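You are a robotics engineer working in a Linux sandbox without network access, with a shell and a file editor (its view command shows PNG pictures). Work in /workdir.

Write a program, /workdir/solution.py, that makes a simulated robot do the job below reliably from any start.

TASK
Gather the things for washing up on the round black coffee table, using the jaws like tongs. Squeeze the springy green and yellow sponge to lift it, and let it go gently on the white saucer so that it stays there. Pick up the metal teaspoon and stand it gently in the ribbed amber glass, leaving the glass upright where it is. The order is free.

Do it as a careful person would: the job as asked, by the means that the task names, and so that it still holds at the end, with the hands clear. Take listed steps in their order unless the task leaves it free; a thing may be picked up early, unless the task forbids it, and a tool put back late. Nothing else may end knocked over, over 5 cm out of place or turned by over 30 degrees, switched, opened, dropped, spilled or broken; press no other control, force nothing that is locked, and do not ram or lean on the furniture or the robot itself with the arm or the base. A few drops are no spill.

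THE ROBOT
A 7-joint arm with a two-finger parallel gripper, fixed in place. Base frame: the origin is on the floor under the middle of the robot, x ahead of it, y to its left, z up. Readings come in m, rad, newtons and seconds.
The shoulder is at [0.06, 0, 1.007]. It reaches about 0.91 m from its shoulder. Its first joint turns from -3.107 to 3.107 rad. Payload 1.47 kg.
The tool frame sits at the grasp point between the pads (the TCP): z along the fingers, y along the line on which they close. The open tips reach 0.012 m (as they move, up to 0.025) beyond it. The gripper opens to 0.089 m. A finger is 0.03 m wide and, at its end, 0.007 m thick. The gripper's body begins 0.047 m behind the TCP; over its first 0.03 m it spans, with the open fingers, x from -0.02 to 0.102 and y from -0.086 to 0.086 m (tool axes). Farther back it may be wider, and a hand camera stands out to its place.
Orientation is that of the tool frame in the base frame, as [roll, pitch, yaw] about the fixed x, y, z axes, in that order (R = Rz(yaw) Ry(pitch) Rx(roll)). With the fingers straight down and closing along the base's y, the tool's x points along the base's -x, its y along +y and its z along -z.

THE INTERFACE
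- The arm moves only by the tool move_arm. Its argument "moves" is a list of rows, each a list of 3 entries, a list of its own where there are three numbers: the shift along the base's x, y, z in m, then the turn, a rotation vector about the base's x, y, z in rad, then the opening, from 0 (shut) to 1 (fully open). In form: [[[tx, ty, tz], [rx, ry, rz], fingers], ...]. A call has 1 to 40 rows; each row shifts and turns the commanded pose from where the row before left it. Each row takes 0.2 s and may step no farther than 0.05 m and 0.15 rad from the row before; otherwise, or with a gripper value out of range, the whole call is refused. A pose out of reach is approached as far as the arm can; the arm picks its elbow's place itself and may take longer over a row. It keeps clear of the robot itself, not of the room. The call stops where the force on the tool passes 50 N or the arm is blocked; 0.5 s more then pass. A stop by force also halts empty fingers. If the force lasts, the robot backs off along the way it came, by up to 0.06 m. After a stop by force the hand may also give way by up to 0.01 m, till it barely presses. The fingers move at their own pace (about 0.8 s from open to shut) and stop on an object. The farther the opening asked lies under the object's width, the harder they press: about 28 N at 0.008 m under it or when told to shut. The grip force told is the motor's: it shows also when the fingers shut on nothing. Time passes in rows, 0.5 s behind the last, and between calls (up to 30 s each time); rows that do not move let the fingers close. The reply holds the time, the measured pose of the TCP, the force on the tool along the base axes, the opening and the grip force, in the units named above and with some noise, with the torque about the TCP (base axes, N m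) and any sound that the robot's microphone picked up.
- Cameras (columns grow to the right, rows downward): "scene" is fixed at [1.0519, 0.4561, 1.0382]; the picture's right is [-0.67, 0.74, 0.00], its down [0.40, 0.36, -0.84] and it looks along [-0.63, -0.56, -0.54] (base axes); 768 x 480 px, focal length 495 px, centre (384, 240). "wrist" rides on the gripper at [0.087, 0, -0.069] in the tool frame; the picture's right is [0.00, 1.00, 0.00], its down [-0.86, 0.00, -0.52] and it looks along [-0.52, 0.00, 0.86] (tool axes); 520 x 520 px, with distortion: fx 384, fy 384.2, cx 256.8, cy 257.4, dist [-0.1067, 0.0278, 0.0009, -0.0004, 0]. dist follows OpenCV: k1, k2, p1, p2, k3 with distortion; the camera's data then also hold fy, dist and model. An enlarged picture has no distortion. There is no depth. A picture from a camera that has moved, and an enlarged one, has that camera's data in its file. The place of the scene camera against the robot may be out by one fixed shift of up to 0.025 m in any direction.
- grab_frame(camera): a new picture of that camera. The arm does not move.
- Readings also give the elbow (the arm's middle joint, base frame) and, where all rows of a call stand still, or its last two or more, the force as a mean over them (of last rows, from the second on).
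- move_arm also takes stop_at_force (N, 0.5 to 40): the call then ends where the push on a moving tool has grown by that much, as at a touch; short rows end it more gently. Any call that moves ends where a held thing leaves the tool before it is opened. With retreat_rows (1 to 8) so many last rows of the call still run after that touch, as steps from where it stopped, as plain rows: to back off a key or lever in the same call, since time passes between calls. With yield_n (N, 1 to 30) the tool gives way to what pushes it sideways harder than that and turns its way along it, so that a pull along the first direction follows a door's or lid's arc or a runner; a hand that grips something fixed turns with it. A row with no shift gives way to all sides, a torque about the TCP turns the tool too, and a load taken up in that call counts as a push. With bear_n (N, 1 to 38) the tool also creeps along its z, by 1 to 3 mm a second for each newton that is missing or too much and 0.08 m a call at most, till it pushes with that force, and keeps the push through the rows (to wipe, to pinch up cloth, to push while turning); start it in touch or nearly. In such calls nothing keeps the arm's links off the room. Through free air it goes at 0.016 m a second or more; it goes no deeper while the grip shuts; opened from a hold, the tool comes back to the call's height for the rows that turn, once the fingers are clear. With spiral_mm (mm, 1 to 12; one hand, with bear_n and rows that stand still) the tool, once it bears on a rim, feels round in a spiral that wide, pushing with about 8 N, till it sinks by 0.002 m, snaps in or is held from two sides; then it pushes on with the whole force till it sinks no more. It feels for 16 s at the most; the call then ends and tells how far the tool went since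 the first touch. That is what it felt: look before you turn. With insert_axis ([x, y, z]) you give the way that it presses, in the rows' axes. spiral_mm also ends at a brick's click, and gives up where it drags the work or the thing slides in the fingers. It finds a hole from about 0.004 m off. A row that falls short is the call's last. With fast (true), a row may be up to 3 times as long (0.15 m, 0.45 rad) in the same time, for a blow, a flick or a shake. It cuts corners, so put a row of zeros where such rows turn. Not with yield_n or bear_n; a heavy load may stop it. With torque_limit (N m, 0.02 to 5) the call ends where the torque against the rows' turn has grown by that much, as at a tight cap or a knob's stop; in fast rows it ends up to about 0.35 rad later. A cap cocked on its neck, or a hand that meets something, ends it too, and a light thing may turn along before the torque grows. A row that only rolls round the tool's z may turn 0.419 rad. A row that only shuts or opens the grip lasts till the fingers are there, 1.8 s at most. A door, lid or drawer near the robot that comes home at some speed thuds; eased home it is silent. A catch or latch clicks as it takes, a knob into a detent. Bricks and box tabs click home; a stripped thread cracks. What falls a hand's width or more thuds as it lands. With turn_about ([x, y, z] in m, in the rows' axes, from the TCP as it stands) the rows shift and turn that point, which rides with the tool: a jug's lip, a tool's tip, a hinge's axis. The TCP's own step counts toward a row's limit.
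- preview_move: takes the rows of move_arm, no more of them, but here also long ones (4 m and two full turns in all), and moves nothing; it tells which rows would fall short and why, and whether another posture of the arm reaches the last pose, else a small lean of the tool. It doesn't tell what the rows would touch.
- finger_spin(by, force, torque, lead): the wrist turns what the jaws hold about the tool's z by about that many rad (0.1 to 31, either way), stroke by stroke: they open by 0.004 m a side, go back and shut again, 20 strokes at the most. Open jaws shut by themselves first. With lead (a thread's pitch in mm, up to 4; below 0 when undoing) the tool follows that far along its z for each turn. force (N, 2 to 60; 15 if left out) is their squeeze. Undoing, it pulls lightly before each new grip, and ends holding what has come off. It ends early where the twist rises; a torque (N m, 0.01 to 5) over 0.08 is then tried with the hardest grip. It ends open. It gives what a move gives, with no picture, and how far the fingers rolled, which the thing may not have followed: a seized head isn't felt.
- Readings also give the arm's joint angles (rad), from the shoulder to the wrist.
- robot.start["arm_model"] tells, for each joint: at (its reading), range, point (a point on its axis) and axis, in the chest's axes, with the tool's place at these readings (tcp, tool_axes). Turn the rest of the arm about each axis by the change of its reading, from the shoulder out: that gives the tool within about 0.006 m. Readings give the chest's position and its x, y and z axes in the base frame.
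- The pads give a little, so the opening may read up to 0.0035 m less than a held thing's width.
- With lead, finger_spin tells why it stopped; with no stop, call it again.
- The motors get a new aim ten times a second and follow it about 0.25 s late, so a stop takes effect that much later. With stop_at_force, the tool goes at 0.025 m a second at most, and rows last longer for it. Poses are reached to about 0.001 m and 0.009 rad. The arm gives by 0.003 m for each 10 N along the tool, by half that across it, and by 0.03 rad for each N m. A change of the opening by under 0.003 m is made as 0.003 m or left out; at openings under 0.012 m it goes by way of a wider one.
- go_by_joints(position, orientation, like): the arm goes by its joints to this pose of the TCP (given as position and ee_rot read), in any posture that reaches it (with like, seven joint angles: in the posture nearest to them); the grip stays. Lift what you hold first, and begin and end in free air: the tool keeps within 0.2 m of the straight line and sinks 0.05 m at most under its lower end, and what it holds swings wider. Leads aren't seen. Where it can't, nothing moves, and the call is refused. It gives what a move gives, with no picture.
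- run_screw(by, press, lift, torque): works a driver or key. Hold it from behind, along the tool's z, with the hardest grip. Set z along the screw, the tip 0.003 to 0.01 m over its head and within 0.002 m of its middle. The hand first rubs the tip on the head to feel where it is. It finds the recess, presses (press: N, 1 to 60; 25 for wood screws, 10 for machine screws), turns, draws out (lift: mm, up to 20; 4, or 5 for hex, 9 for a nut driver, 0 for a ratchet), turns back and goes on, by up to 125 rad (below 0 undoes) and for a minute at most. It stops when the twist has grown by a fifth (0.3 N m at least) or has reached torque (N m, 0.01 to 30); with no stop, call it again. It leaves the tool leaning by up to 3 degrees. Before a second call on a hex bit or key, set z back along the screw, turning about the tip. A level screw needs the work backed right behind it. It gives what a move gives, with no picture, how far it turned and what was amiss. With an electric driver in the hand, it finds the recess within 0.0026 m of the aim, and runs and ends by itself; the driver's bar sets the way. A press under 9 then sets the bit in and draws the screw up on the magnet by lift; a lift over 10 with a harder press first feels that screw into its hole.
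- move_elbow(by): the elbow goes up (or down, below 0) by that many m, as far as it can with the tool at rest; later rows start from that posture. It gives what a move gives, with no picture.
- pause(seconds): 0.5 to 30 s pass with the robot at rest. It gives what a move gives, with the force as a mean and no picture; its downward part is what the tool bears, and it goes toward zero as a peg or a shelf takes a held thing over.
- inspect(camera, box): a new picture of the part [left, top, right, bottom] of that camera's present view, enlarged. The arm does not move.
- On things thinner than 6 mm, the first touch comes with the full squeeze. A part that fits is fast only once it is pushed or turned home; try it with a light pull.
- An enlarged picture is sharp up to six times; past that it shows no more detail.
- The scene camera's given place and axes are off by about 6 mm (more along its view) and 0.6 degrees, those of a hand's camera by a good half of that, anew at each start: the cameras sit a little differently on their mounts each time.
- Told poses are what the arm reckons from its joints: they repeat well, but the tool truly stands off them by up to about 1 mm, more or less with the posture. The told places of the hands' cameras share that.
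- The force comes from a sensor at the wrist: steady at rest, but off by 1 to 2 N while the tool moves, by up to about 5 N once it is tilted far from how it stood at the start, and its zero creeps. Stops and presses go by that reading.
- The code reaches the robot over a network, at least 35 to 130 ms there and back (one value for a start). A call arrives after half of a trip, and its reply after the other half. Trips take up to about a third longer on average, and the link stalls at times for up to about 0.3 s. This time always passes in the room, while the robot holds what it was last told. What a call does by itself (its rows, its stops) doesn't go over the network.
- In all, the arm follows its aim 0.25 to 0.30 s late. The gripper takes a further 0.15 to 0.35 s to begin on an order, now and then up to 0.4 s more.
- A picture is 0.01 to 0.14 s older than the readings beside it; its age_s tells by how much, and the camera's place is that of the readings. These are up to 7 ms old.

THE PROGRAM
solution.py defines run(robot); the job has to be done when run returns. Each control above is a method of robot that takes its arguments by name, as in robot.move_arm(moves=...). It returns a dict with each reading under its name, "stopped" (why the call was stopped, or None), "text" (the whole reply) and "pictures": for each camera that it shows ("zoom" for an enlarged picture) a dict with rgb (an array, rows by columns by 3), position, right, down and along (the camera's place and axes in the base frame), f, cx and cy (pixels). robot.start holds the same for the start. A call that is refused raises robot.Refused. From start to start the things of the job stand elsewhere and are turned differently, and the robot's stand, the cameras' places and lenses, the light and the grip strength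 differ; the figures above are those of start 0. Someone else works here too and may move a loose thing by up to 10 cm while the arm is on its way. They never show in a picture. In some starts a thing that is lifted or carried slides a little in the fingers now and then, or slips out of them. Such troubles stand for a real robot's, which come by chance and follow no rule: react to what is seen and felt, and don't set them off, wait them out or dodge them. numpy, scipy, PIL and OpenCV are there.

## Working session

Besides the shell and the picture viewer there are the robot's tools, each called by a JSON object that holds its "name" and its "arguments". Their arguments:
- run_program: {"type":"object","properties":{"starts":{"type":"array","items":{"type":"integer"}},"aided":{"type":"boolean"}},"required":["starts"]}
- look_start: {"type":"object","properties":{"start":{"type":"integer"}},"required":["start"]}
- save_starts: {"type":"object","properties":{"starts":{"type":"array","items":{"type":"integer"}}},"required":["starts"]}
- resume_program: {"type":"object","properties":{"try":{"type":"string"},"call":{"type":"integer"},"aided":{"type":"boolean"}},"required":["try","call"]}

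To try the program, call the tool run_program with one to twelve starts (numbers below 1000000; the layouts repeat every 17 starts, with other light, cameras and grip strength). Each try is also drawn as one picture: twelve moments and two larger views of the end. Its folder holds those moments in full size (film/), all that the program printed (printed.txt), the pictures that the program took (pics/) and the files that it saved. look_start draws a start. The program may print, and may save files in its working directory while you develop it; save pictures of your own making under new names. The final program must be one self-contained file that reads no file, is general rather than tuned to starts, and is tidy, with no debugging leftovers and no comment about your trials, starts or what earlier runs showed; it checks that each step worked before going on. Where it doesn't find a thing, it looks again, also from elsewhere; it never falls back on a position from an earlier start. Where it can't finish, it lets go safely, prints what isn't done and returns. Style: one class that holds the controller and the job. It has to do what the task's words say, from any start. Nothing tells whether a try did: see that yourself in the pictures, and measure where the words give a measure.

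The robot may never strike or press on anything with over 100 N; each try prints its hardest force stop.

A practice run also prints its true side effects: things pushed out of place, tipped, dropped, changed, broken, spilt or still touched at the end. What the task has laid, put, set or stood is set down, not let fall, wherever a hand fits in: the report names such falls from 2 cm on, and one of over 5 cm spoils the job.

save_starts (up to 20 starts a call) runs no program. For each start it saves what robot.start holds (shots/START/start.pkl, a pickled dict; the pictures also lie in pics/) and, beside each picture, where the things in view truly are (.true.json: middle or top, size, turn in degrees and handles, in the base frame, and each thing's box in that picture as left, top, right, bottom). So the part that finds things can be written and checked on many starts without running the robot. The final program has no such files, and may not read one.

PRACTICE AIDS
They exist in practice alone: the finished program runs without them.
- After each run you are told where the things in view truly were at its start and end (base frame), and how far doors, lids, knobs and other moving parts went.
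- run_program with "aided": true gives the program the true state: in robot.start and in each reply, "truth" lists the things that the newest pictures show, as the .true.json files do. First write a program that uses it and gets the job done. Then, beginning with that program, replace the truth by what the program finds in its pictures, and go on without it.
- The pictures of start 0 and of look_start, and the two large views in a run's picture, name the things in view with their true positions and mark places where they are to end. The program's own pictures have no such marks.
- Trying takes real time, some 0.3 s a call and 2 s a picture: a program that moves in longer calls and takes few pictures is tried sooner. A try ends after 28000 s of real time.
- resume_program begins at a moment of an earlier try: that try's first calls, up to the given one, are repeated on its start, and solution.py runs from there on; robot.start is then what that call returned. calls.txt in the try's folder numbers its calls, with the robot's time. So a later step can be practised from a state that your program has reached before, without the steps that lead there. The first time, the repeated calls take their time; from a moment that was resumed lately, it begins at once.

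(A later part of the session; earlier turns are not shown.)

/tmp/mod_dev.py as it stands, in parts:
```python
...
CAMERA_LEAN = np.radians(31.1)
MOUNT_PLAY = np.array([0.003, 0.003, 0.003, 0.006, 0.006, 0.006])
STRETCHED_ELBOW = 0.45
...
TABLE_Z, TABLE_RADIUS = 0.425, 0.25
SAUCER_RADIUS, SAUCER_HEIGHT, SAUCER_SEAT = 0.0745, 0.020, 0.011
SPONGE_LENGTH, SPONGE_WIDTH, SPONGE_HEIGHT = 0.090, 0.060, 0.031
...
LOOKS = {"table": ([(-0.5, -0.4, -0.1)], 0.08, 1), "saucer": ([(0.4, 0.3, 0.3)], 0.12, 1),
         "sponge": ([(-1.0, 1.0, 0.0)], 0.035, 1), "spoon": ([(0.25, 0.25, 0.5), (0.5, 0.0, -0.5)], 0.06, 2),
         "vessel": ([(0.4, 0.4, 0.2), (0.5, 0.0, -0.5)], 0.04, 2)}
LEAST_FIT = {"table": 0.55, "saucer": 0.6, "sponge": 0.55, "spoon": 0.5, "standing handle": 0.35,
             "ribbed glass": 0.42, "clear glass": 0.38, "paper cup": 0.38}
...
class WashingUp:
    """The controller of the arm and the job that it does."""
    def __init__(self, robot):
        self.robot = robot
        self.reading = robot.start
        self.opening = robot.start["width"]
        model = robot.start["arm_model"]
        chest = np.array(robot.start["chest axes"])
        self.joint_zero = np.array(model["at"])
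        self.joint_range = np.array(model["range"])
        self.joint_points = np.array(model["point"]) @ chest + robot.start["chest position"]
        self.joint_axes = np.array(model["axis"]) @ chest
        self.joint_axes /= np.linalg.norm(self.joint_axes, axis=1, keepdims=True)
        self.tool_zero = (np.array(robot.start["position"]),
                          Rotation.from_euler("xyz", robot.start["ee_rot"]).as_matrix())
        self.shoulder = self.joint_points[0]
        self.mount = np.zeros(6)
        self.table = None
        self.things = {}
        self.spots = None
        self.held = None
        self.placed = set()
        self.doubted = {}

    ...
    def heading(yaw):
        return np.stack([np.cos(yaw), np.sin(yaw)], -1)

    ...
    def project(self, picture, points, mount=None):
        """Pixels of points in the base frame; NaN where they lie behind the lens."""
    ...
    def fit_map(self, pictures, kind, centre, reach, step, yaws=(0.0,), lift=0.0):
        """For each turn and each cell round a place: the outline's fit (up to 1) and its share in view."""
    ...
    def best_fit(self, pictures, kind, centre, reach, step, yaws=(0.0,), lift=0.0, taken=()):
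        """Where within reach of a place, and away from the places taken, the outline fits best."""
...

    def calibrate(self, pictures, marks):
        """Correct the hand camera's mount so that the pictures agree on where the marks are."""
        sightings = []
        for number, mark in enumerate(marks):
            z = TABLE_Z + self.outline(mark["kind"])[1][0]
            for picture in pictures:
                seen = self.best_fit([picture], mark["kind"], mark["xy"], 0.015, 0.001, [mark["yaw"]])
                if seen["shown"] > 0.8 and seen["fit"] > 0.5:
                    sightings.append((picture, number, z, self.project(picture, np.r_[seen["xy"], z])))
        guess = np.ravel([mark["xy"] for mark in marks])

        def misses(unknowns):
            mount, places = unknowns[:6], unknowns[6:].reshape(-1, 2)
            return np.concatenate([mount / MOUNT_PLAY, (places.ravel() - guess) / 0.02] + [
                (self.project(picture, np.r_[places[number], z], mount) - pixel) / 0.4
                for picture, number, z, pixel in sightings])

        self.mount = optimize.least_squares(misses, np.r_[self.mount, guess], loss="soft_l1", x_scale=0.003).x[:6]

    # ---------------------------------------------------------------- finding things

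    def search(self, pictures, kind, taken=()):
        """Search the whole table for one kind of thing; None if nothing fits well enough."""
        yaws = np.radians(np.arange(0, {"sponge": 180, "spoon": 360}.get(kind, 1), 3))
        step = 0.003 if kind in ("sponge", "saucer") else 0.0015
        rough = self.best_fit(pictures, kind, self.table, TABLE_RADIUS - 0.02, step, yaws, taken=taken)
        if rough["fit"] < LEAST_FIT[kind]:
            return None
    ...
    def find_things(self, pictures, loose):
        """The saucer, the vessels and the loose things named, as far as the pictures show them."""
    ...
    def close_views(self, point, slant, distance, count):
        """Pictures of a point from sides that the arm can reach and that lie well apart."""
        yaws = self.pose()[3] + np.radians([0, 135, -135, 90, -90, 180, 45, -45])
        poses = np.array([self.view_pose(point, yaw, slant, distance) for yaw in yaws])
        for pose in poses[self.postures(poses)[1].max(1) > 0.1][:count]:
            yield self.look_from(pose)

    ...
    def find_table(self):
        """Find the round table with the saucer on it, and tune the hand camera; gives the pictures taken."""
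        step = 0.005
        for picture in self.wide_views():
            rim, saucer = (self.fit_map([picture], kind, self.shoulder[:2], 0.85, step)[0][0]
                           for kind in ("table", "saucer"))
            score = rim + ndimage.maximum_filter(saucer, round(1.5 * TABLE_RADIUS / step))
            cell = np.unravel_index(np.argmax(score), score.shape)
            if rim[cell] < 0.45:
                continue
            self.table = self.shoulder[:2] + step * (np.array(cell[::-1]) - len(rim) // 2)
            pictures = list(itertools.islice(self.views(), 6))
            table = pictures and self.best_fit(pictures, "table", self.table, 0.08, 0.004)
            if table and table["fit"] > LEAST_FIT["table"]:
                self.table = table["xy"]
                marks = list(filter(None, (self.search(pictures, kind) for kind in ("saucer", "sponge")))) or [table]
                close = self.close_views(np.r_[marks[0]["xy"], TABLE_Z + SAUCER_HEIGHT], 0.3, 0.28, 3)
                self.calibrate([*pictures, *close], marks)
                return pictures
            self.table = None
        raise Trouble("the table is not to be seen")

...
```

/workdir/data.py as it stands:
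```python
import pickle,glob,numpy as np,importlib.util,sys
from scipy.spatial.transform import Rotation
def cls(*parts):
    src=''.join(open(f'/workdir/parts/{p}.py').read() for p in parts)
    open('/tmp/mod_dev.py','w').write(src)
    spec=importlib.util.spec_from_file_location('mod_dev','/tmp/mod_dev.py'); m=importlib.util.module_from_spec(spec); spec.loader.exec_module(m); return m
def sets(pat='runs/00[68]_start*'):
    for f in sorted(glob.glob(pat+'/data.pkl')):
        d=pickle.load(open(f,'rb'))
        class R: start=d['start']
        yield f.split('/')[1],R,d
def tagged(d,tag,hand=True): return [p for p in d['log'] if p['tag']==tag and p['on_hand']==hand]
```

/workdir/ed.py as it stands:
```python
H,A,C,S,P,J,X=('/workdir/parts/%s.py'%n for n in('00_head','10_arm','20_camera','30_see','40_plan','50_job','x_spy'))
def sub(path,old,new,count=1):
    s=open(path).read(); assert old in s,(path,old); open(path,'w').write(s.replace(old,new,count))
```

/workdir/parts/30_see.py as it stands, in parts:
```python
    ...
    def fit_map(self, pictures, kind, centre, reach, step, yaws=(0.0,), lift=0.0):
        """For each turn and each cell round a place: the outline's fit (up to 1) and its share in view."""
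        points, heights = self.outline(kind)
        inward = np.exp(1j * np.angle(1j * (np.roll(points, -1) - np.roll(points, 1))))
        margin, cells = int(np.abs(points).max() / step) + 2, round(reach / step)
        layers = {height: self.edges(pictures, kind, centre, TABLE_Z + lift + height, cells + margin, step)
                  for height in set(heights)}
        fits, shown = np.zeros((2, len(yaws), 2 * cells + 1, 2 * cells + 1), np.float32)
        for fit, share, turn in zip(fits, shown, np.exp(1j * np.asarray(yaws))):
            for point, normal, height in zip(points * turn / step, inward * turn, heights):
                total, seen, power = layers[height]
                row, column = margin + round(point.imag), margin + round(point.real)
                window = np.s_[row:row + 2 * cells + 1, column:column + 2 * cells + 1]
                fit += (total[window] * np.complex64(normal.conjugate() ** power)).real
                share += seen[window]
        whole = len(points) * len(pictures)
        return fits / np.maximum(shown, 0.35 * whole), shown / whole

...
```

```bash
cd /workdir && cat > cal_edge.py <<'E'
import sys,pickle,numpy as np,cv2
from data import *
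from scipy import optimize,ndimage
np.set_printoptions(suppress=True,precision=2,linewidth=200)
m=cls('00_head','10_arm','20_camera','30_see','40_plan','50_job')
def rim(w,p,xy):
    a=np.exp(2j*np.pi*np.arange(90)/90)
    r=np.linspace(0.0665,0.0825,81)
    P=xy[0]+1j*xy[1]+a[:,None]*r
    px=w.project(p,np.dstack([P.real,P.imag,np.full(P.shape,0.445)]))
    g=p['rgb'].astype(float).mean(2)
    v=ndimage.map_coordinates(g,[px[...,1],px[...,0]],order=3)
    dv=-np.gradient(ndimage.gaussian_filter1d(v,2,axis=1),axis=1)
    k=dv.argmax(1); ok=(k>2)&(k<78)&(v[:,:10].mean(1)-v[:,-10:].mean(1)>80)
    return px[np.arange(90),k][ok]
def back(w,p,px,mount,fs,z):
    K=np.array([[p['f']*fs,0,p['cx']],[0,p['fy']*fs,p['cy']],[0,0,1]])
    n=cv2.undistortPointsIter(px[:,None].astype(float),K,np.array(p['dist']),None,None,(3,30,1e-9))[:,0]
    ray=np.c_[n,np.ones(len(n))]@Rotation.from_rotvec(mount[3:]).as_matrix().T
    A=np.array([p['right'],p['down'],p['along']])
    o=np.array(p['position'])+mount[:3]@A; ray=ray@A
    t=(z-o[2])/ray[:,2]
    return o[:2]+t[:,None]*ray[:,:2],t
for name,R,d in sets(sys.argv[1]):
    w=m.WashingUp(R); pics=[p for p in d['log'] if not p['things'] and p['on_hand']][:9]
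    T0=pics[-1]['truth']; c=np.array(T0['saucer']['centre'][:2])
    w.mount=d['log'][-1]['mount']
    E=[(p,rim(w,p,w.best_fit([p],'saucer',c,0.015,0.001)['xy'])) for p in pics]
    E=[(p,e) for p,e in E if len(e)>30]
    print(name,'was',w.mount*1000)
    for free in ([],[8],[9],[8,9],[8,9,10]):
        x0=np.r_[w.mount,c,1,0.0745,0.445]; idx=list(range(8))+free
        def res(u):
            x=x0.copy(); x[idx]=u
            out=[x[:6]/m.MOUNT_PLAY*1.0]
            for p,e in E:
                q,t=back(w,p,e,x[:6],x[8],x[10]); out.append((np.linalg.norm(q-x[6:8],axis=1)-x[9])/t*384/0.5)
            return np.concatenate(out)
        r=optimize.least_squares(res,x0[idx],loss='soft_l1',x_scale=0.003); x=x0.copy(); x[idx]=r.x
        print('   ',free,'mount',x[:6]*1000,'err',(x[6:8]-c)*1000,f'fs {x[8]:.4f} R {x[9]*1000:.2f} z {x[10]:.4f} rms {0.5*np.sqrt(np.mean(r.fun[6:]**2)):.2f}')
E
python3 cal_edge.py 'runs/010_start*'
```

```text
010_start101 was [ 2.9  -0.44  1.02  5.69 -0.42 -0.76]
    [] mount [ 3.17 -0.85  3.49  5.55 -1.09 -1.22] err [-0.54  0.41] fs 1.0000 R 74.50 z 0.4450 rms 0.75
    [8] mount [ 3.17 -0.86  3.7   5.54 -1.09 -1.23] err [-0.55  0.42] fs 0.9994 R 74.50 z 0.4450 rms 0.75
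    [9] mount [ 3.27 -0.69  1.04  5.41 -1.15 -1.38] err [-0.8   0.59] fs 1.0000 R 75.28 z 0.4450 rms 0.60
    [8, 9] mount [ 3.28 -0.62 -0.    5.47 -1.19 -1.37] err [-0.77  0.57] fs 1.0025 R 75.32 z 0.4450 rms 0.60
    [8, 9, 10] mount [ 3.29  0.48 -2.75  5.47 -1.21 -1.39] err [-0.78  0.57] fs 1.0025 R 75.32 z 0.4480 rms 0.60
010_start102 was [ 1.1   1.37 -0.    0.18  0.9  -5.85]
    [] mount [ 1.11  1.86  1.8   2.61  0.78 -5.3 ] err [ 0.31 -0.95] fs 1.0000 R 74.50 z 0.4450 rms 0.56
    [8] mount [ 1.12  1.95  0.35  2.76  0.72 -5.17] err [ 0.39 -1.  ] fs 1.0041 R 74.50 z 0.4450 rms 0.57
    [9] mount [ 1.12  1.92  1.13  2.58  0.77 -5.27] err [ 0.24 -0.89] fs 1.0000 R 74.70 z 0.4450 rms 0.55
    [8, 9] mount [ 1.14  2.04 -0.73  2.76  0.7  -5.16] err [ 0.3  -0.93] fs 1.0048 R 74.75 z 0.4450 rms 0.55
    [8, 9, 10] mount [ 1.15  1.29  1.11  2.76  0.69 -5.2 ] err [ 0.3  -0.94] fs 1.0049 R 74.75 z 0.4430 rms 0.55
010_start103 was [ 2.83 -0.95 -1.84  1.89  7.09 -5.97]
    [] mount [ 3.2  -1.51  2.6   2.41  6.18 -5.78] err [0.45 0.09] fs 1.0000 R 74.50 z 0.4450 rms 0.55
    [8] mount [ 3.21 -1.44  0.23  2.5   6.07 -5.55] err [0.59 0.01] fs 1.0066 R 74.50 z 0.4450 rms 0.54
    [9] mount [ 3.21 -1.39  0.83  2.27  6.23 -5.78] err [0.3  0.24] fs 1.0000 R 75.02 z 0.4450 rms 0.49
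    [8, 9] mount [ 3.27 -1.26 -1.93  2.5   6.02 -5.65] err [0.39 0.17] fs 1.0072 R 75.07 z 0.4450 rms 0.46
    [8, 9, 10] mount [ 3.27 -0.79 -3.09  2.49  6.02 -5.65] err [0.4  0.18] fs 1.0072 R 75.07 z 0.4463 rms 0.45
010_start104 was [ 3.01 -1.83 -3.73  8.73  2.45 -0.84]
    [] mount [ 1.62 -2.17  7.34 11.96  4.99  1.29] err [-1.08 -1.54] fs 1.0000 R 74.50 z 0.4450 rms 0.55
    [8] mount [ 2.06 -1.49  3.35 13.09  4.04  1.84] err [-1.31 -1.42] fs 1.0114 R 74.50 z 0.4450 rms 0.45
    [9] mount [ 1.5  -2.12  5.83 11.81  5.28  1.36] err [-0.91 -1.69] fs 1.0000 R 74.93 z 0.4450 rms 0.54
    [8, 9] mount [ 1.88 -1.51  1.76 12.84  4.45  1.74] err [-1.11 -1.58] fs 1.0113 R 74.94 z 0.4450 rms 0.41
    [8, 9, 10] mount [  1.96 -14.42  34.07  12.79   4.23   1.64] err [-1.07 -1.52] fs 1.0111 R 74.92 z 0.4104 rms 0.38
010_start105 was [ 1.72 -0.65  0.26  0.49  1.63 -5.2 ]
    [] mount [ 1.55 -0.86  4.03  1.84  1.72 -3.89] err [0.53 0.65] fs 1.0000 R 74.50 z 0.4450 rms 0.59
    [8] mount [ 1.55 -0.83  3.65  1.88  1.71 -3.84] err [0.5  0.67] fs 1.0010 R 74.50 z 0.4450 rms 0.59
    [9] mount [ 1.62 -0.82  1.9   1.57  1.6  -3.93] err [0.75 0.5 ] fs 1.0000 R 75.14 z 0.4450 rms 0.48
    [8, 9] mount [ 1.62 -0.72  0.93  1.73  1.57 -3.89] err [0.72 0.52] fs 1.0025 R 75.16 z 0.4450 rms 0.48
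    [8, 9, 10] mount [ 1.62 -0.53  0.46  1.73  1.57 -3.9 ] err [0.72 0.52] fs 1.0025 R 75.16 z 0.4455 rms 0.48
010_start106 was [-3.6  -0.81 -3.63 -1.62  6.85  1.83]
    [] mount [-3.84 -0.53 -1.83 -0.18  7.3   2.26] err [-0.3   0.48] fs 1.0000 R 74.50 z 0.4450 rms 0.60
    [8] mount [-3.83 -0.43 -2.66 -0.    7.27  2.33] err [-0.34  0.5 ] fs 1.0023 R 74.50 z 0.4450 rms 0.61
    [9] mount [-3.95 -0.49 -3.6  -0.39  7.51  2.1 ] err [-0.13  0.33] fs 1.0000 R 75.02 z 0.4450 rms 0.53
    [8, 9] mount [-3.94 -0.32 -5.08 -0.08  7.47  2.14] err [-0.18  0.37] fs 1.0037 R 75.05 z 0.4450 rms 0.53
    [8, 9, 10] mount [-3.98 -2.92  1.53  0.01  7.55  2.11] err [-0.18  0.36] fs 1.0037 R 75.06 z 0.4379 rms 0.53
010_start107 was [ 4.02  2.55 -5.87 -1.76  1.01 -5.25]
    [] mount [ 4.47  3.15 -3.23  0.74  0.04 -5.81] err [ 0.53 -0.13] fs 1.0000 R 74.50 z 0.4450 rms 0.69
    [8] mount [ 4.48  3.18 -3.56  0.78  0.02 -5.82] err [ 0.52 -0.12] fs 1.0009 R 74.50 z 0.4450 rms 0.69
    [9] mount [ 4.37  3.23 -5.94  0.35  0.29 -5.32] err [ 0.79 -0.38] fs 1.0000 R 75.27 z 0.4450 rms 0.55
    [8, 9] mount [ 4.41  3.43 -7.77  0.67  0.19 -5.19] err [ 0.72 -0.33] fs 1.0046 R 75.32 z 0.4450 rms 0.54
    [8, 9, 10] mount [ 4.43 -0.02  0.76  0.62  0.17 -5.29] err [ 0.76 -0.35] fs 1.0045 R 75.34 z 0.4358 rms 0.53
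010_start108 was [-0.85  0.48 -7.9  -0.26 -1.02  2.68]
    [] mount [-0.87  0.19 -6.3  -0.21 -1.1   2.16] err [1.54 0.5 ] fs 1.0000 R 74.50 z 0.4450 rms 0.48
    [8] mount [-0.85  0.15 -5.51 -0.3  -1.14  2.21] err [1.5  0.53] fs 0.9978 R 74.50 z 0.4450 rms 0.48
    [9] mount [-0.81  0.45 -8.44 -0.06 -1.23  2.14] err [1.34 0.63] fs 1.0000 R 75.08 z 0.4450 rms 0.41
    [8, 9] mount [-0.79  0.39 -7.53 -0.2  -1.26  2.18] err [1.3  0.66] fs 0.9974 R 75.09 z 0.4450 rms 0.40
    [8, 9, 10] mount [-0.78 -1.43 -2.98 -0.17 -1.29  2.24] err [1.32 0.67] fs 0.9975 R 75.08 z 0.4401 rms 0.41
010_start109 was [-0.39 -0.34 -2.18 -5.42  7.83 -9.89]
    [] mount [ 0.14 -0.81  2.92 -4.63  6.6  -7.39] err [ 0.06 -1.05] fs 1.0000 R 74.50 z 0.4450 rms 0.52
    [8] mount [ 0.13 -0.8   2.63 -4.62  6.59 -7.37] err [ 0.08 -1.06] fs 1.0008 R 74.50 z 0.4450 rms 0.52
    [9] mount [ 0.21 -0.6   0.77 -4.64  6.51 -7.47] err [-0.16 -0.88] fs 1.0000 R 75.16 z 0.4450 rms 0.38
    [8, 9] mount [ 0.2  -0.53 -0.18 -4.54  6.49 -7.45] err [-0.13 -0.9 ] fs 1.0024 R 75.19 z 0.4450 rms 0.38
    [8, 9, 10] mount [ 0.2  -0.36 -0.62 -4.54  6.49 -7.44] err [-0.13 -0.9 ] fs 1.0024 R 75.19 z 0.4455 rms 0.38
010_start110 was [-1.08 -1.84 -6.88 -8.65 -4.64 -3.41]
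    [] mount [-0.8  -1.72 -3.94 -6.96 -5.19 -2.9 ] err [-0.2   0.25] fs 1.0000 R 74.50 z 0.4450 rms 0.56
    [8] mount [-0.8  -1.74 -3.5  -7.01 -5.18 -2.93] err [-0.22  0.27] fs 0.9988 R 74.50 z 0.4450 rms 0.55
    [9] mount [-0.74 -1.58 -5.62 -6.99 -5.27 -3.12] err [-0.37  0.4 ] fs 1.0000 R 74.99 z 0.4450 rms 0.50
    [8, 9] mount [-0.74 -1.58 -5.71 -6.98 -5.27 -3.12] err [-0.36  0.4 ] fs 1.0002 R 74.99 z 0.4450 rms 0.50
    [8, 9, 10] mount [-0.75 -3.97  0.24 -6.98 -5.25 -3.25] err [-0.36  0.39] fs 1.0004 R 74.99 z 0.4385 rms 0.50
010_start111 was [ 0.47  0.75 -7.58 -7.79 -1.08  1.63]
    [] mount [-0.35  1.57 -6.67 -5.42  0.53  0.75] err [0.45 0.87] fs 1.0000 R 74.50 z 0.4450 rms 0.42
    [8] mount [-0.4   1.82 -8.98 -4.85  0.63  0.9 ] err [0.56 0.82] fs 1.0065 R 74.50 z 0.4450 rms 0.39
    [9] mount [-0.33  1.65 -7.76 -5.45  0.52  0.77] err [0.35 0.93] fs 1.0000 R 74.79 z 0.4450 rms 0.40
    [8, 9] mount [-0.37  1.9  -9.9  -4.88  0.61  0.9 ] err [0.45 0.89] fs 1.0061 R 74.78 z 0.4450 rms 0.37
    [8, 9, 10] mount [-0.34 -1.66 -1.24 -5.01  0.58  0.6 ] err [0.41 0.86] fs 1.0063 R 74.79 z 0.4356 rms 0.37
010_start112 was [-0.09 -0.48  5.08 12.31  0.74  6.38]
    [] mount [-0.56  0.53  4.87 15.41  1.57  6.6 ] err [-1.    0.81] fs 1.0000 R 74.50 z 0.4450 rms 0.64
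    [8] mount [-0.64  0.91  1.48 16.    1.78  6.75] err [-0.84  0.87] fs 1.0097 R 74.50 z 0.4450 rms 0.57
    [9] mount [-0.68  0.46  5.89 15.46  1.82  6.46] err [-0.82  0.8 ] fs 1.0000 R 74.23 z 0.4450 rms 0.62
    [8, 9] mount [-0.67  0.84  2.46 16.01  1.84  6.64] err [-0.72  0.87] fs 1.0091 R 74.30 z 0.4450 rms 0.56
    [8, 9, 10] mount [-0.7  -4.27 15.27 16.07  1.92  6.66] err [-0.69  0.85] fs 1.0093 R 74.28 z 0.4312 rms 0.56
```

```bash
cd /workdir && cp -r parts parts_v1 && python3 - <<'E'
from ed import *
s=open(S).read()
a=s.index('    def calibrate(self'); b=s.index('    # ---------------------------------------------------------------- finding things')
new='''    def saucer_rim(self, picture, near):
        """Where a picture shows the saucer's rim: its points from the middle, their pixels and normals."""
        middle = self.best_fit([picture], "saucer", near, 0.03, 0.003)["xy"]
        outward = np.c_[self.heading(np.radians(np.arange(0, 360, 5))), np.zeros(72)]
        radii = SAUCER_RADIUS + np.linspace(-0.008, 0.008, 81)
        spokes = self.project(picture, np.r_[middle, TABLE_Z + SAUCER_HEIGHT] + outward[:, None] * radii[:, None])
        shade, free = (ndimage.map_coordinates(layer, spokes.T[::-1], order=order).T
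                       for layer, order in ((picture["rgb"].mean(2), 3), (picture["free"], 0)))
        edge = spokes[np.arange(len(spokes)), ndimage.gaussian_filter1d(shade, 2, order=1).argmin(1)]
        normals = (np.roll(spokes[:, 40], -1, 0) - np.roll(spokes[:, 40], 1, 0))[:, ::-1] * [-1, 1]
        normals /= np.linalg.norm(normals, axis=1, keepdims=True)
        clear = free.all(1) & (shade[:, :10].mean(1) > 1.8 * shade[:, -10:].mean(1))
        return SAUCER_RADIUS * outward[clear], edge[clear], normals[clear]

    def calibrate(self, pictures, near):
        """Correct the hand camera's mount and focal length so that all pictures agree on the saucer's rim."""
        rims = [(picture, *self.saucer_rim(picture, near)) for picture in pictures]

        def misses(unknowns):
            mount, middle, glare = unknowns[:7], np.r_[unknowns[7:9], TABLE_Z + SAUCER_HEIGHT], unknowns[9]
            return np.concatenate([mount / MOUNT_PLAY, (middle[:2] - near) / 0.02, [glare / GLARE]] + [
                (((self.project(picture, middle + points, mount) - edge) * normals).sum(1) + glare) / PIX
                for picture, points, edge, normals in rims])

        self.mount = optimize.least_squares(misses, np.r_[self.mount, near, 0], loss="soft_l1", x_scale="jac").x[:7]

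'''
open(S,'w').write(s[:a]+new+s[b:])
sub(H,'MOUNT_PLAY = np.array([0.003, 0.003, 0.003, 0.006, 0.006, 0.006])','MOUNT_PLAY = np.array([0.003, 0.003, 0.004, 0.006, 0.006, 0.006, 0.005])\nGLARE, PIX = 0.4, 1.0')
sub(H,'self.mount = np.zeros(6)','self.mount = np.zeros(len(MOUNT_PLAY))')
sub(H,'SAUCER_RADIUS, SAUCER_HEIGHT, SAUCER_SEAT = 0.0745','SAUCER_RADIUS, SAUCER_HEIGHT, SAUCER_SEAT = 0.075')
sub(C,'Rotation.from_rotvec(mount[3:]).as_matrix()','Rotation.from_rotvec(mount[3:6]).as_matrix()\n            local = local / [1, 1, 1 + mount[6]]')
E
cat > cal_eval.py <<'E'
import sys,pickle,numpy as np,multiprocessing as mp
from data import *
np.set_printoptions(suppress=True,precision=1,linewidth=200)
m=cls('00_head','10_arm','20_camera','30_see','40_plan','50_job')
N={'spoon':'teaspoon','saucer':'saucer','sponge':'sponge'}
def one(a):
    name,start,d,G,P=a
    class R: pass
    R.start=start
    m.GLARE,m.PIX=G,P
    w=m.WashingUp(R); pics=[p for p in d['log'] if not p['things'] and p['on_hand']][:9]
    T0=pics[-1]['truth']; w.table=d['log'][-1]['table']
    r=w.best_fit(pics[:6],'saucer',w.table,0.23,0.005)
    w.calibrate(pics,r['xy'])
    f=w.find_things(pics[:6],{'sponge','spoon'})
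    e={k:1000*np.linalg.norm(v['xy']-T0[N.get(k,'used '+k)]['centre'][:2]) for k,v in f.items()}
    return name,r['fit'],w.mount*1000,e,{k:v['fit'] for k,v in f.items()}
D=[(n,d['start'],dict(log=d['log'][:10]+d['log'][-1:])) for pat in ('runs/009*','runs/010*') for n,R,d in sets(pat)]
for G,P in eval(sys.argv[1]):
    with mp.Pool(4) as p: out=p.map(one,[x+(G,P) for x in D])
    print('==',G,P)
    for name,rf,mt,e,f in out:
        if len(sys.argv)>2: print(name,f'{rf:.2f}',mt,' '.join(f'{k[:4]} {v:.1f}/{f[k]:.2f}' for k,v in sorted(e.items())))
    for k in sorted(out[0][3]): print(k,f"err {np.mean([o[3][k] for o in out if k in o[3]]):.2f} max {np.max([o[3][k] for o in out if k in o[3]]):.2f} fit {np.mean([o[4][k] for o in out if k in o[3]]):.3f} min {np.min([o[4][k] for o in out if k in o[3]]):.3f} n {sum(k in o[3] for o in out)}")
E
nproc; time python3 cal_eval.py '[(0.4,1.0)]' v
```

```text
2
== 0.4 1.0
009_start11 0.94 [ 1.3 -0.9  3.1  1.2 -6.3 -1.9 -0.2] ambe 1.7/0.64 clea 1.9/0.65 pape 2.8/0.58 sauc 0.5/0.93 smok 1.6/0.73 spon 1.8/0.75 spoo 0.7/0.64
009_start14 0.91 [ 0.9  1.2 -0.6  1.5 -5.  -2.5  1.4] ambe 1.6/0.61 clea 1.2/0.60 pape 2.5/0.57 sauc 1.5/0.87 smok 1.0/0.65 spon 2.3/0.78 spoo 0.7/0.54
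010_start101 0.89 [ 3.2 -0.7  1.4  5.3 -1.1 -1.2 -0.3] ambe 1.1/0.63 clea 2.4/0.65 pape 2.3/0.59 sauc 0.9/0.89 smok 1.4/0.65 spon 1.1/0.69 spoo 0.4/0.63
010_start102 0.95 [ 1.2  2.  -1.5  2.6  0.7 -5.2  6.2] ambe 1.2/0.67 clea 1.0/0.77 pape 2.2/0.68 sauc 1.0/0.93 smok 1.0/0.73 spon 2.1/0.78 spoo 1.0/0.79
010_start103 0.84 [ 3.3 -1.4 -1.5  2.2  6.  -5.4  6.2] ambe 0.8/0.69 clea 0.9/0.68 pape 2.6/0.61 sauc 0.4/0.88 smok 0.7/0.71 spon 0.8/0.77 spoo 0.2/0.53
010_start104 0.76 [ 1.8 -1.8  2.3 12.3  4.7  1.1 10.1] ambe 2.2/0.58 clea 1.1/0.58 pape 0.7/0.67 sauc 1.8/0.92 smok 0.5/0.71 spon 0.7/0.74 spoo 1.5/0.55
010_start105 0.92 [ 1.6 -0.8  1.7  1.5  1.7 -3.7  0.7] ambe 1.7/0.68 clea 1.8/0.64 pape 1.8/0.61 sauc 0.8/0.90 smok 1.1/0.62 spon 0.7/0.76 spoo 0.5/0.67
010_start106 0.93 [-4.  -0.4 -4.5 -0.3  7.6  1.9  2.5] ambe 2.2/0.59 clea 0.7/0.60 pape 2.9/0.65 sauc 0.6/0.90 smok 2.5/0.66 spon 0.8/0.76 spoo 1.5/0.65
010_start107 0.90 [ 4.3  3.2 -6.4  0.3  0.5 -5.3  1.6] ambe 2.2/0.62 clea 1.5/0.64 pape 1.2/0.67 sauc 0.7/0.89 smok 0.9/0.70 spon 1.2/0.75 spoo 1.2/0.52
010_start108 0.95 [-0.7  0.3 -7.  -0.4 -1.4  2.2 -4. ] ambe 2.3/0.65 clea 0.2/0.66 pape 3.1/0.61 sauc 1.4/0.94 smok 3.3/0.68 spon 1.8/0.73 spoo 2.5/0.52
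010_start109 0.93 [ 0.3 -0.6  0.7 -4.6  6.3 -7.3  0.6] ambe 2.1/0.69 clea 2.1/0.71 pape 1.9/0.58 sauc 0.9/0.91 smok 1.5/0.69 spon 1.1/0.74 spoo 0.9/0.63
010_start110 0.92 [-0.8 -1.7 -5.5 -7.2 -5.3 -2.9 -0.4] ambe 0.8/0.68 clea 1.8/0.68 pape 2.4/0.63 sauc 0.5/0.93 smok 1.0/0.69 spon 1.0/0.75 spoo 0.8/0.64
010_start111 0.92 [ -0.3   1.8 -10.2  -5.    0.4   1.3   6.3] ambe 0.4/0.66 clea 1.8/0.68 pape 0.9/0.61 sauc 0.9/0.92 smok 0.4/0.69 spon 0.6/0.84 spoo 1.2/0.70
010_start112 0.84 [-0.6  1.   0.2 16.3  1.6  6.8 13.5] ambe 3.4/0.64 clea 2.1/0.71 pape 3.2/0.66 sauc 1.2/0.94 smok 1.7/0.69 spon 1.6/0.77 spoo 1.8/0.66
amber glass err 1.69 max 3.41 fit 0.645 min 0.581 n 14
clear glass err 1.47 max 2.45 fit 0.661 min 0.577 n 14
paper cup err 2.19 max 3.24 fit 0.622 min 0.570 n 14
saucer err 0.94 max 1.80 fit 0.911 min 0.870 n 14
smoked glass err 1.33 max 3.29 fit 0.685 min 0.617 n 14
sponge err 1.26 max 2.35 fit 0.758 min 0.689 n 14
spoon err 1.06 max 2.50 fit 0.621 min 0.521 n 14
real	0m18.600s
user	0m33.210s
sys	0m1.615s
```

```bash
cd /workdir && python3 cal_eval.py '[(0.1,1.0),(0.4,0.5),(0.4,2.0),(0.4,3.0)]'
```

```text
== 0.1 1.0
amber glass err 1.64 max 3.33 fit 0.645 min 0.580 n 14
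clear glass err 1.44 max 2.42 fit 0.660 min 0.577 n 14
paper cup err 2.17 max 3.21 fit 0.623 min 0.569 n 14
saucer err 0.94 max 1.80 fit 0.911 min 0.869 n 14
smoked glass err 1.32 max 3.24 fit 0.684 min 0.616 n 14
sponge err 1.27 max 2.29 fit 0.759 min 0.689 n 14
spoon err 1.05 max 2.49 fit 0.622 min 0.521 n 14
== 0.4 0.5
amber glass err 1.69 max 3.44 fit 0.645 min 0.583 n 14
clear glass err 1.46 max 2.45 fit 0.661 min 0.578 n 14
paper cup err 2.17 max 3.26 fit 0.623 min 0.573 n 14
saucer err 0.94 max 1.81 fit 0.911 min 0.871 n 14
smoked glass err 1.34 max 3.30 fit 0.684 min 0.616 n 14
sponge err 1.29 max 2.46 fit 0.759 min 0.688 n 14
spoon err 1.06 max 2.50 fit 0.622 min 0.521 n 14
== 0.4 2.0
amber glass err 1.68 max 3.26 fit 0.646 min 0.580 n 14
clear glass err 1.47 max 2.44 fit 0.661 min 0.575 n 14
paper cup err 2.22 max 3.17 fit 0.620 min 0.567 n 14
saucer err 0.93 max 1.79 fit 0.911 min 0.869 n 14
smoked glass err 1.35 max 3.22 fit 0.687 min 0.617 n 14
sponge err 1.21 max 2.32 fit 0.757 min 0.689 n 14
spoon err 1.10 max 2.49 fit 0.621 min 0.521 n 14
== 0.4 3.0
amber glass err 1.65 max 3.03 fit 0.645 min 0.581 n 14
clear glass err 1.43 max 2.42 fit 0.661 min 0.574 n 14
paper cup err 2.20 max 3.17 fit 0.619 min 0.565 n 14
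saucer err 0.92 max 1.80 fit 0.910 min 0.869 n 14
smoked glass err 1.49 max 3.13 fit 0.689 min 0.617 n 14
sponge err 1.19 max 2.32 fit 0.757 min 0.690 n 14
spoon err 1.04 max 1.75 fit 0.621 min 0.522 n 14
```

```bash
cd /workdir && python3 - <<'E'
from ed import *
sub(S,'''            mount, middle, glare = unknowns[:7], np.r_[unknowns[7:9], TABLE_Z + SAUCER_HEIGHT], unknowns[9]
            return np.concatenate([mount / MOUNT_PLAY, (middle[:2] - near) / 0.02, [glare / GLARE]] + [
                (((self.project(picture, middle + points, mount) - edge) * normals).sum(1) + glare) / PIX
''','''            mount, middle = unknowns[:-2], np.r_[unknowns[-2:], TABLE_Z + SAUCER_HEIGHT]
            return np.concatenate([mount / MOUNT_PLAY, (middle[:2] - near) / 0.02] + [
                ((self.project(picture, middle + points, mount) - edge) * normals).sum(1) / 2
''')
sub(S,'np.r_[self.mount, near, 0], loss="soft_l1", x_scale="jac").x[:7]','np.r_[self.mount, near], loss="soft_l1", x_scale="jac").x[:-2]')
sub(H,'\nGLARE, PIX = 0.4, 1.0','')
sub(J,'''            table = pictures and self.best_fit(pictures, "table", self.table, 0.08, 0.004)
            if table and table["fit"] > LEAST_FIT["table"]:
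                self.table = table["xy"]
                marks = list(filter(None, (self.search(pictures, kind) for kind in ("saucer", "sponge")))) or [table]
                close = self.close_views(np.r_[marks[0]["xy"], TABLE_Z + SAUCER_HEIGHT], 0.3, 0.28, 3)
                self.calibrate([*pictures, *close], marks)
                return pictures
            self.table = None
''','''            if pictures:
                table = self.best_fit(pictures, "table", self.table, 0.08, 0.004)
                saucer = self.best_fit(pictures, "saucer", table["xy"], TABLE_RADIUS, step)
                if min(table["fit"], saucer["fit"]) > LEAST_FIT["table"]:
                    self.table = table["xy"]
                    self.calibrate([*pictures, *self.close_views(saucer["xy"])], saucer["xy"])
                    return pictures
            self.table = None
''')
E
cat > sp_eval.py <<'E'
import sys,pickle,numpy as np,multiprocessing as mp
from data import *
np.set_printoptions(suppress=True,precision=3,linewidth=200)
m=cls('00_head','10_arm','20_camera','30_see','40_plan','50_job')
def one(a):
    name,start,d=a
    class R: pass
    R.start=start
    w=m.WashingUp(R); pics=d['log'][1:10]
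    T0=pics[-1]['truth']; w.table=d['log'][-1]['table']
    tb=w.best_fit(pics[:6],'table',w.table,0.08,0.004)
    r=w.best_fit(pics[:6],'saucer',w.table,0.25,0.005)
    w.calibrate(pics,r['xy'])
    c=np.array(T0['teaspoon']['centre'][:2]); yaws=np.radians(np.arange(0,360,3))
    s=f'{name} table {tb["fit"]:.2f} saucer {r["fit"]:.2f}'
    for sel in (pics[:3],pics[3:6],pics[:6]):
        t=w.best_fit(sel,'spoon',c,0.01,0.0015,yaws)
        f=w.best_fit(sel,'spoon',w.table,0.23,0.0015,yaws,taken=[c,c+0.04*w.heading(t['yaw']),c-0.04*w.heading(t['yaw'])])
        rev=w.best_fit(sel,'spoon',c,0.06,0.0015,t['yaw']+np.pi+np.radians([-6,-3,0,3,6]))
        near=min((np.linalg.norm(f['xy']-v['centre'][:2]),k) for k,v in T0.items() if k!='teaspoon' and 'table' not in k)
        s+=f" | true {t['fit']:.2f} rev {rev['fit']:.2f} false {f['fit']:.2f} r {np.linalg.norm(f['xy']-w.table):.2f} {near[1][:10]} {near[0]:.2f}"
    return s
D=[(n,d['start'],dict(log=d['log'][:10]+d['log'][-1:])) for pat in ('runs/009*','runs/010*') for n,R,d in sets(pat)]
with mp.Pool(2) as p: print('\n'.join(p.map(one,D)))
E
time python3 sp_eval.py
```

```text
009_start11 table 0.80 saucer 0.94 | true 0.67 rev 0.47 false 0.41 r 0.14 used smoke 0.14 | true 0.68 rev 0.41 false 0.41 r 0.22 used amber 0.15 | true 0.67 rev 0.42 false 0.39 r 0.14 used smoke 0.13
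009_start14 table 0.80 saucer 0.91 | true 0.61 rev 0.39 false 0.41 r 0.22 used paper 0.10 | true 0.60 rev 0.41 false 0.43 r 0.23 used amber 0.12 | true 0.60 rev 0.37 false 0.40 r 0.13 used smoke 0.13
010_start101 table 0.78 saucer 0.89 | true 0.75 rev 0.43 false 0.42 r 0.17 sponge 0.04 | true 0.66 rev 0.41 false 0.44 r 0.22 used amber 0.15 | true 0.70 rev 0.41 false 0.40 r 0.17 sponge 0.04
010_start102 table 0.73 saucer 0.95 | true 0.84 rev 0.45 false 0.37 r 0.18 sponge 0.04 | true 0.81 rev 0.45 false 0.41 r 0.17 saucer 0.08 | true 0.83 rev 0.44 false 0.36 r 0.22 saucer 0.08
010_start103 table 0.78 saucer 0.84 | true 0.56 rev 0.35 false 0.42 r 0.16 saucer 0.08 | true 0.59 rev 0.35 false 0.36 r 0.05 sponge 0.04 | true 0.57 rev 0.32 false 0.36 r 0.16 saucer 0.08
010_start104 table 0.63 saucer 0.76 | true 0.55 rev 0.39 false 0.42 r 0.22 used paper 0.16 | true 0.65 rev 0.37 false 0.44 r 0.22 used paper 0.09 | true 0.60 rev 0.37 false 0.38 r 0.14 sponge 0.07
010_start105 table 0.80 saucer 0.92 | true 0.72 rev 0.43 false 0.41 r 0.23 used amber 0.15 | true 0.71 rev 0.40 false 0.42 r 0.22 used paper 0.09 | true 0.71 rev 0.41 false 0.37 r 0.18 saucer 0.08
010_start106 table 0.84 saucer 0.93 | true 0.76 rev 0.40 false 0.40 r 0.22 used clear 0.12 | true 0.66 rev 0.38 false 0.44 r 0.17 sponge 0.04 | true 0.71 rev 0.38 false 0.40 r 0.17 sponge 0.04
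010_start107 table 0.75 saucer 0.90 | true 0.59 rev 0.36 false 0.45 r 0.22 used amber 0.14 | true 0.53 rev 0.27 false 0.45 r 0.22 sponge 0.05 | true 0.56 rev 0.31 false 0.42 r 0.22 sponge 0.05
010_start108 table 0.81 saucer 0.95 | true 0.52 rev 0.34 false 0.46 r 0.22 used paper 0.09 | true 0.61 rev 0.37 false 0.40 r 0.22 used amber 0.11 | true 0.57 rev 0.33 false 0.37 r 0.15 saucer 0.07
010_start109 table 0.79 saucer 0.93 | true 0.65 rev 0.44 false 0.43 r 0.22 used paper 0.09 | true 0.67 rev 0.41 false 0.42 r 0.23 used amber 0.13 | true 0.65 rev 0.39 false 0.39 r 0.15 sponge 0.04
010_start110 table 0.79 saucer 0.92 | true 0.74 rev 0.46 false 0.43 r 0.23 used paper 0.10 | true 0.69 rev 0.41 false 0.45 r 0.17 sponge 0.04 | true 0.71 rev 0.41 false 0.43 r 0.17 sponge 0.04
010_start111 table 0.72 saucer 0.92 | true 0.73 rev 0.37 false 0.41 r 0.22 saucer 0.08 | true 0.78 rev 0.44 false 0.37 r 0.22 saucer 0.08 | true 0.75 rev 0.39 false 0.36 r 0.22 saucer 0.08
010_start112 table 0.74 saucer 0.84 | true 0.77 rev 0.45 false 0.44 r 0.17 sponge 0.04 | true 0.74 rev 0.40 false 0.44 r 0.22 used clear 0.14 | true 0.75 rev 0.41 false 0.40 r 0.16 sponge 0.04
real	0m33.556s
user	0m55.982s
sys	0m2.679s
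```

```bash
cd /workdir && python3 - <<'E'
from ed import *
sub(S,'''        """For each turn and each cell round a place: the outline's fit (up to 1) and its share in view."""''','''        """For each turn and each cell round a place: the outline's fit (up to 1) and its share in view.

        A slender thing has to show on both of its sides, or any single edge would pass for it.
        """''')
sub(S,'''        fits, shown = np.zeros((2, len(yaws), 2 * cells + 1, 2 * cells + 1), np.float32)
        for fit, share, turn in zip(fits, shown, np.exp(1j * np.asarray(yaws))):
            for point, normal, height in zip(points * turn / step, inward * turn, heights):
''','''        right, left, shown = np.zeros((3, len(yaws), 2 * cells + 1, 2 * cells + 1), np.float32)
        for *sides, share, turn in zip(right, left, shown, np.exp(1j * np.asarray(yaws))):
            for point, normal, height, side in zip(points * turn / step, inward * turn, heights, points.imag > 0):
''')
sub(S,'''                fit += (total[window]''','''                sides[int(side)] += (total[window]''')
sub(S,'''        whole = len(points) * len(pictures)
''','''        fits = right + left - LOPSIDED.get(kind, 0) * np.abs(right - left)
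        whole = len(points) * len(pictures)
''')
sub(H,'BULK = ','LOPSIDED = {"spoon": 0.5}\nBULK = ')
E
python3 sp_eval.py; sed -i 's/LOPSIDED = {"spoon": 0.5}/LOPSIDED = {"spoon": 1.0}/' parts/00_head.py; python3 sp_eval.py
```

```text
009_start11 table 0.80 saucer 0.94 | true 0.67 rev 0.45 false 0.39 r 0.22 sponge 0.07 | true 0.68 rev 0.40 false 0.39 r 0.23 used amber 0.15 | true 0.66 rev 0.41 false 0.37 r 0.22 sponge 0.07
009_start14 table 0.80 saucer 0.91 | true 0.59 rev 0.37 false 0.40 r 0.22 sponge 0.08 | true 0.56 rev 0.39 false 0.40 r 0.23 used amber 0.12 | true 0.57 rev 0.35 false 0.35 r 0.22 sponge 0.08
010_start101 table 0.78 saucer 0.89 | true 0.74 rev 0.43 false 0.41 r 0.17 saucer 0.08 | true 0.64 rev 0.41 false 0.43 r 0.23 used amber 0.12 | true 0.69 rev 0.40 false 0.37 r 0.22 saucer 0.08
010_start102 table 0.73 saucer 0.95 | true 0.83 rev 0.44 false 0.35 r 0.22 saucer 0.08 | true 0.81 rev 0.41 false 0.40 r 0.15 saucer 0.08 | true 0.82 rev 0.40 false 0.36 r 0.22 saucer 0.08
010_start103 table 0.78 saucer 0.84 | true 0.52 rev 0.34 false 0.40 r 0.18 saucer 0.08 | true 0.55 rev 0.34 false 0.35 r 0.08 sponge 0.06 | true 0.53 rev 0.32 false 0.36 r 0.22 saucer 0.08
010_start104 table 0.63 saucer 0.76 | true 0.54 rev 0.35 false 0.40 r 0.22 used paper 0.16 | true 0.63 rev 0.36 false 0.42 r 0.14 sponge 0.07 | true 0.58 rev 0.35 false 0.37 r 0.14 sponge 0.07
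010_start105 table 0.80 saucer 0.92 | true 0.71 rev 0.42 false 0.40 r 0.23 used amber 0.15 | true 0.69 rev 0.38 false 0.42 r 0.22 used paper 0.09 | true 0.69 rev 0.40 false 0.37 r 0.18 saucer 0.07
010_start106 table 0.84 saucer 0.93 | true 0.74 rev 0.38 false 0.37 r 0.21 saucer 0.08 | true 0.65 rev 0.36 false 0.40 r 0.13 saucer 0.08 | true 0.70 rev 0.36 false 0.37 r 0.23 saucer 0.08
010_start107 table 0.75 saucer 0.90 | true 0.57 rev 0.36 false 0.40 r 0.15 saucer 0.08 | true 0.51 rev 0.27 false 0.41 r 0.23 used paper 0.12 | true 0.54 rev 0.30 false 0.37 r 0.22 sponge 0.05
010_start108 table 0.81 saucer 0.95 | true 0.51 rev 0.33 false 0.44 r 0.22 used paper 0.09 | true 0.60 rev 0.36 false 0.39 r 0.22 used amber 0.11 | true 0.56 rev 0.32 false 0.37 r 0.15 saucer 0.07
010_start109 table 0.79 saucer 0.93 | true 0.63 rev 0.42 false 0.42 r 0.22 used paper 0.09 | true 0.66 rev 0.39 false 0.41 r 0.23 used amber 0.13 | true 0.65 rev 0.38 false 0.36 r 0.23 saucer 0.08
010_start110 table 0.79 saucer 0.92 | true 0.73 rev 0.45 false 0.43 r 0.23 used paper 0.10 | true 0.67 rev 0.39 false 0.44 r 0.17 sponge 0.04 | true 0.70 rev 0.41 false 0.39 r 0.17 sponge 0.04
010_start111 table 0.72 saucer 0.92 | true 0.73 rev 0.37 false 0.40 r 0.22 saucer 0.08 | true 0.77 rev 0.44 false 0.37 r 0.22 saucer 0.08 | true 0.75 rev 0.39 false 0.35 r 0.23 saucer 0.08
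010_start112 table 0.74 saucer 0.84 | true 0.76 rev 0.43 false 0.40 r 0.17 sponge 0.04 | true 0.74 rev 0.38 false 0.44 r 0.22 used clear 0.14 | true 0.75 rev 0.40 false 0.36 r 0.23 saucer 0.08
009_start11 table 0.80 saucer 0.94 | true 0.66 rev 0.44 false 0.39 r 0.22 sponge 0.07 | true 0.68 rev 0.40 false 0.39 r 0.22 sponge 0.07 | true 0.65 rev 0.40 false 0.36 r 0.22 sponge 0.07
009_start14 table 0.80 saucer 0.91 | true 0.58 rev 0.36 false 0.40 r 0.22 sponge 0.08 | true 0.54 rev 0.37 false 0.38 r 0.22 used amber 0.15 | true 0.55 rev 0.35 false 0.35 r 0.22 sponge 0.08
010_start101 table 0.78 saucer 0.89 | true 0.74 rev 0.43 false 0.40 r 0.17 saucer 0.08 | true 0.62 rev 0.41 false 0.43 r 0.23 used amber 0.12 | true 0.69 rev 0.39 false 0.37 r 0.22 saucer 0.08
010_start102 table 0.73 saucer 0.95 | true 0.83 rev 0.44 false 0.35 r 0.22 saucer 0.08 | true 0.81 rev 0.40 false 0.40 r 0.15 saucer 0.08 | true 0.82 rev 0.40 false 0.36 r 0.22 saucer 0.08
010_start103 table 0.78 saucer 0.84 | true 0.48 rev 0.33 false 0.40 r 0.18 saucer 0.07 | true 0.54 rev 0.34 false 0.35 r 0.08 sponge 0.06 | true 0.51 rev 0.32 false 0.36 r 0.22 saucer 0.08
010_start104 table 0.63 saucer 0.76 | true 0.52 rev 0.33 false 0.40 r 0.22 used amber 0.14 | true 0.62 rev 0.36 false 0.41 r 0.22 used paper 0.10 | true 0.57 rev 0.35 false 0.37 r 0.23 saucer 0.08
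010_start105 table 0.80 saucer 0.92 | true 0.70 rev 0.41 false 0.40 r 0.23 used paper 0.15 | true 0.69 rev 0.37 false 0.42 r 0.22 used paper 0.09 | true 0.68 rev 0.39 false 0.36 r 0.18 saucer 0.07
010_start106 table 0.84 saucer 0.93 | true 0.72 rev 0.37 false 0.36 r 0.21 saucer 0.08 | true 0.64 rev 0.36 false 0.40 r 0.13 saucer 0.07 | true 0.70 rev 0.36 false 0.36 r 0.23 saucer 0.08
010_start107 table 0.75 saucer 0.90 | true 0.56 rev 0.36 false 0.40 r 0.15 saucer 0.08 | true 0.48 rev 0.26 false 0.41 r 0.23 used paper 0.12 | true 0.52 rev 0.30 false 0.35 r 0.23 used amber 0.14
010_start108 table 0.81 saucer 0.95 | true 0.49 rev 0.33 false 0.43 r 0.22 used paper 0.10 | true 0.60 rev 0.35 false 0.39 r 0.23 used amber 0.11 | true 0.56 rev 0.32 false 0.37 r 0.15 saucer 0.07
010_start109 table 0.79 saucer 0.93 | true 0.62 rev 0.41 false 0.42 r 0.22 used paper 0.09 | true 0.66 rev 0.37 false 0.41 r 0.23 used amber 0.13 | true 0.64 rev 0.38 false 0.36 r 0.22 saucer 0.08
010_start110 table 0.79 saucer 0.92 | true 0.73 rev 0.43 false 0.43 r 0.23 used paper 0.10 | true 0.67 rev 0.38 false 0.43 r 0.17 sponge 0.04 | true 0.70 rev 0.41 false 0.37 r 0.17 sponge 0.04
010_start111 table 0.72 saucer 0.92 | true 0.72 rev 0.37 false 0.40 r 0.22 saucer 0.08 | true 0.77 rev 0.43 false 0.37 r 0.22 saucer 0.08 | true 0.75 rev 0.38 false 0.35 r 0.23 saucer 0.08
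010_start112 table 0.74 saucer 0.84 | true 0.75 rev 0.42 false 0.38 r 0.17 sponge 0.04 | true 0.74 rev 0.37 false 0.43 r 0.22 used clear 0.14 | true 0.74 rev 0.40 false 0.35 r 0.23 saucer 0.08
```

```bash
cd /workdir && python3 - <<'E'
from ed import *
sub(S,'''        """For each turn and each cell round a place: the outline's fit (up to 1) and its share in view.

        A slender thing has to show on both of its sides, or any single edge would pass for it.
        """''','''        """For each turn and each cell round a place: the outline's fit (up to 1) and its share in view."""''')
sub(S,'''        right, left, shown = np.zeros((3, len(yaws), 2 * cells + 1, 2 * cells + 1), np.float32)
        for *sides, share, turn in zip(right, left, shown, np.exp(1j * np.asarray(yaws))):
            for point, normal, height, side in zip(points * turn / step, inward * turn, heights, points.imag > 0):
''','''        fits, shown = np.zeros((2, len(yaws), 2 * cells + 1, 2 * cells + 1), np.float32)
        for fit, share, turn in zip(fits, shown, np.exp(1j * np.asarray(yaws))):
            for point, normal, height in zip(points * turn / step, inward * turn, heights):
''')
sub(S,'''                sides[int(side)] += (total[window]''','''                fit += (total[window]''')
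sub(S,'''        fits = right + left - LOPSIDED.get(kind, 0) * np.abs(right - left)
''','')
sub(H,'LOPSIDED = {"spoon": 1.0}\n','')
E
cat > sp_eval2.py <<'E'
import sys,pickle,numpy as np,multiprocessing as mp
from data import *
np.set_printoptions(suppress=True,precision=2,linewidth=200)
m=cls('00_head','10_arm','20_camera','30_see','40_plan','50_job')
L2=m.LOOKS['spoon']; L1=([(0.2,0.2,0.6)],0.06,1); L1b=([(-0.3,-0.4,1.0)],0.04,1)
def one(a):
    name,start,d=a
    class R: pass
    R.start=start
    w=m.WashingUp(R); pics=d['log'][1:10]
    T0=pics[-1]['truth']; w.table=d['log'][-1]['table']
    r=w.best_fit(pics[:6],'saucer',w.table,0.25,0.005)
    w.calibrate(pics,r['xy'])
    c=np.array(T0['teaspoon']['centre'][:2]); yaws=np.radians(np.arange(0,360,3))
    out=[]
    for sel in (pics[:3],pics[3:6],pics[:6]):
        F=[]
        for L in (L2,L1,L1b):
            m.LOOKS['spoon']=L; F.append(w.fit_map(sel,'spoon',w.table,0.23,0.0015,yaws)[0])
        n=F[0].shape[1]; t=(np.arange(n)-n//2)*0.0015; P=w.table+np.dstack(np.meshgrid(t,t))
        dist=np.linalg.norm(P-c,axis=2); inside=np.linalg.norm(P-w.table,axis=2)<0.23
        row=[]
        for wt in ((1,0,0),(0,1,0),(0,0,1),(.5,.5,0),(.67,.33,0),(.5,0,.5)):
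            f=sum(a*b for a,b in zip(wt,F)).max(0)
            row.append((f[dist<0.01].max(),f[(dist>0.08)&inside].max()))
        out.append(row)
    return out
D=[(n,d['start'],dict(log=d['log'][:10]+d['log'][-1:])) for pat in ('runs/009*','runs/010*') for n,R,d in sets(pat)]
with mp.Pool(2) as p: O=np.array(p.map(one,D))
print('true min',O[...,0].min(0),'\nfalse max',O[...,1].max(0),'\ntrue mean',O[...,0].mean(0),'\nfalse mean',O[...,1].mean(0),sep='\n')
E
time python3 sp_eval2.py
```

```text
true min
[[0.53 0.58 0.64 0.55 0.54 0.58]
 [0.52 0.51 0.65 0.5  0.5  0.58]
 [0.55 0.58 0.68 0.56 0.55 0.62]]

false max
[[0.46 0.47 0.38 0.44 0.44 0.3 ]
 [0.45 0.45 0.38 0.42 0.41 0.32]
 [0.43 0.38 0.36 0.36 0.37 0.3 ]]

true mean
[[0.68 0.8  0.81 0.74 0.72 0.74]
 [0.66 0.76 0.79 0.71 0.69 0.72]
 [0.67 0.78 0.8  0.72 0.7  0.73]]

false mean
[[0.42 0.37 0.33 0.34 0.35 0.28]
 [0.42 0.37 0.33 0.35 0.36 0.28]
 [0.39 0.34 0.32 0.33 0.34 0.27]]
real	1m38.195s
user	2m40.963s
sys	0m10.581s
```

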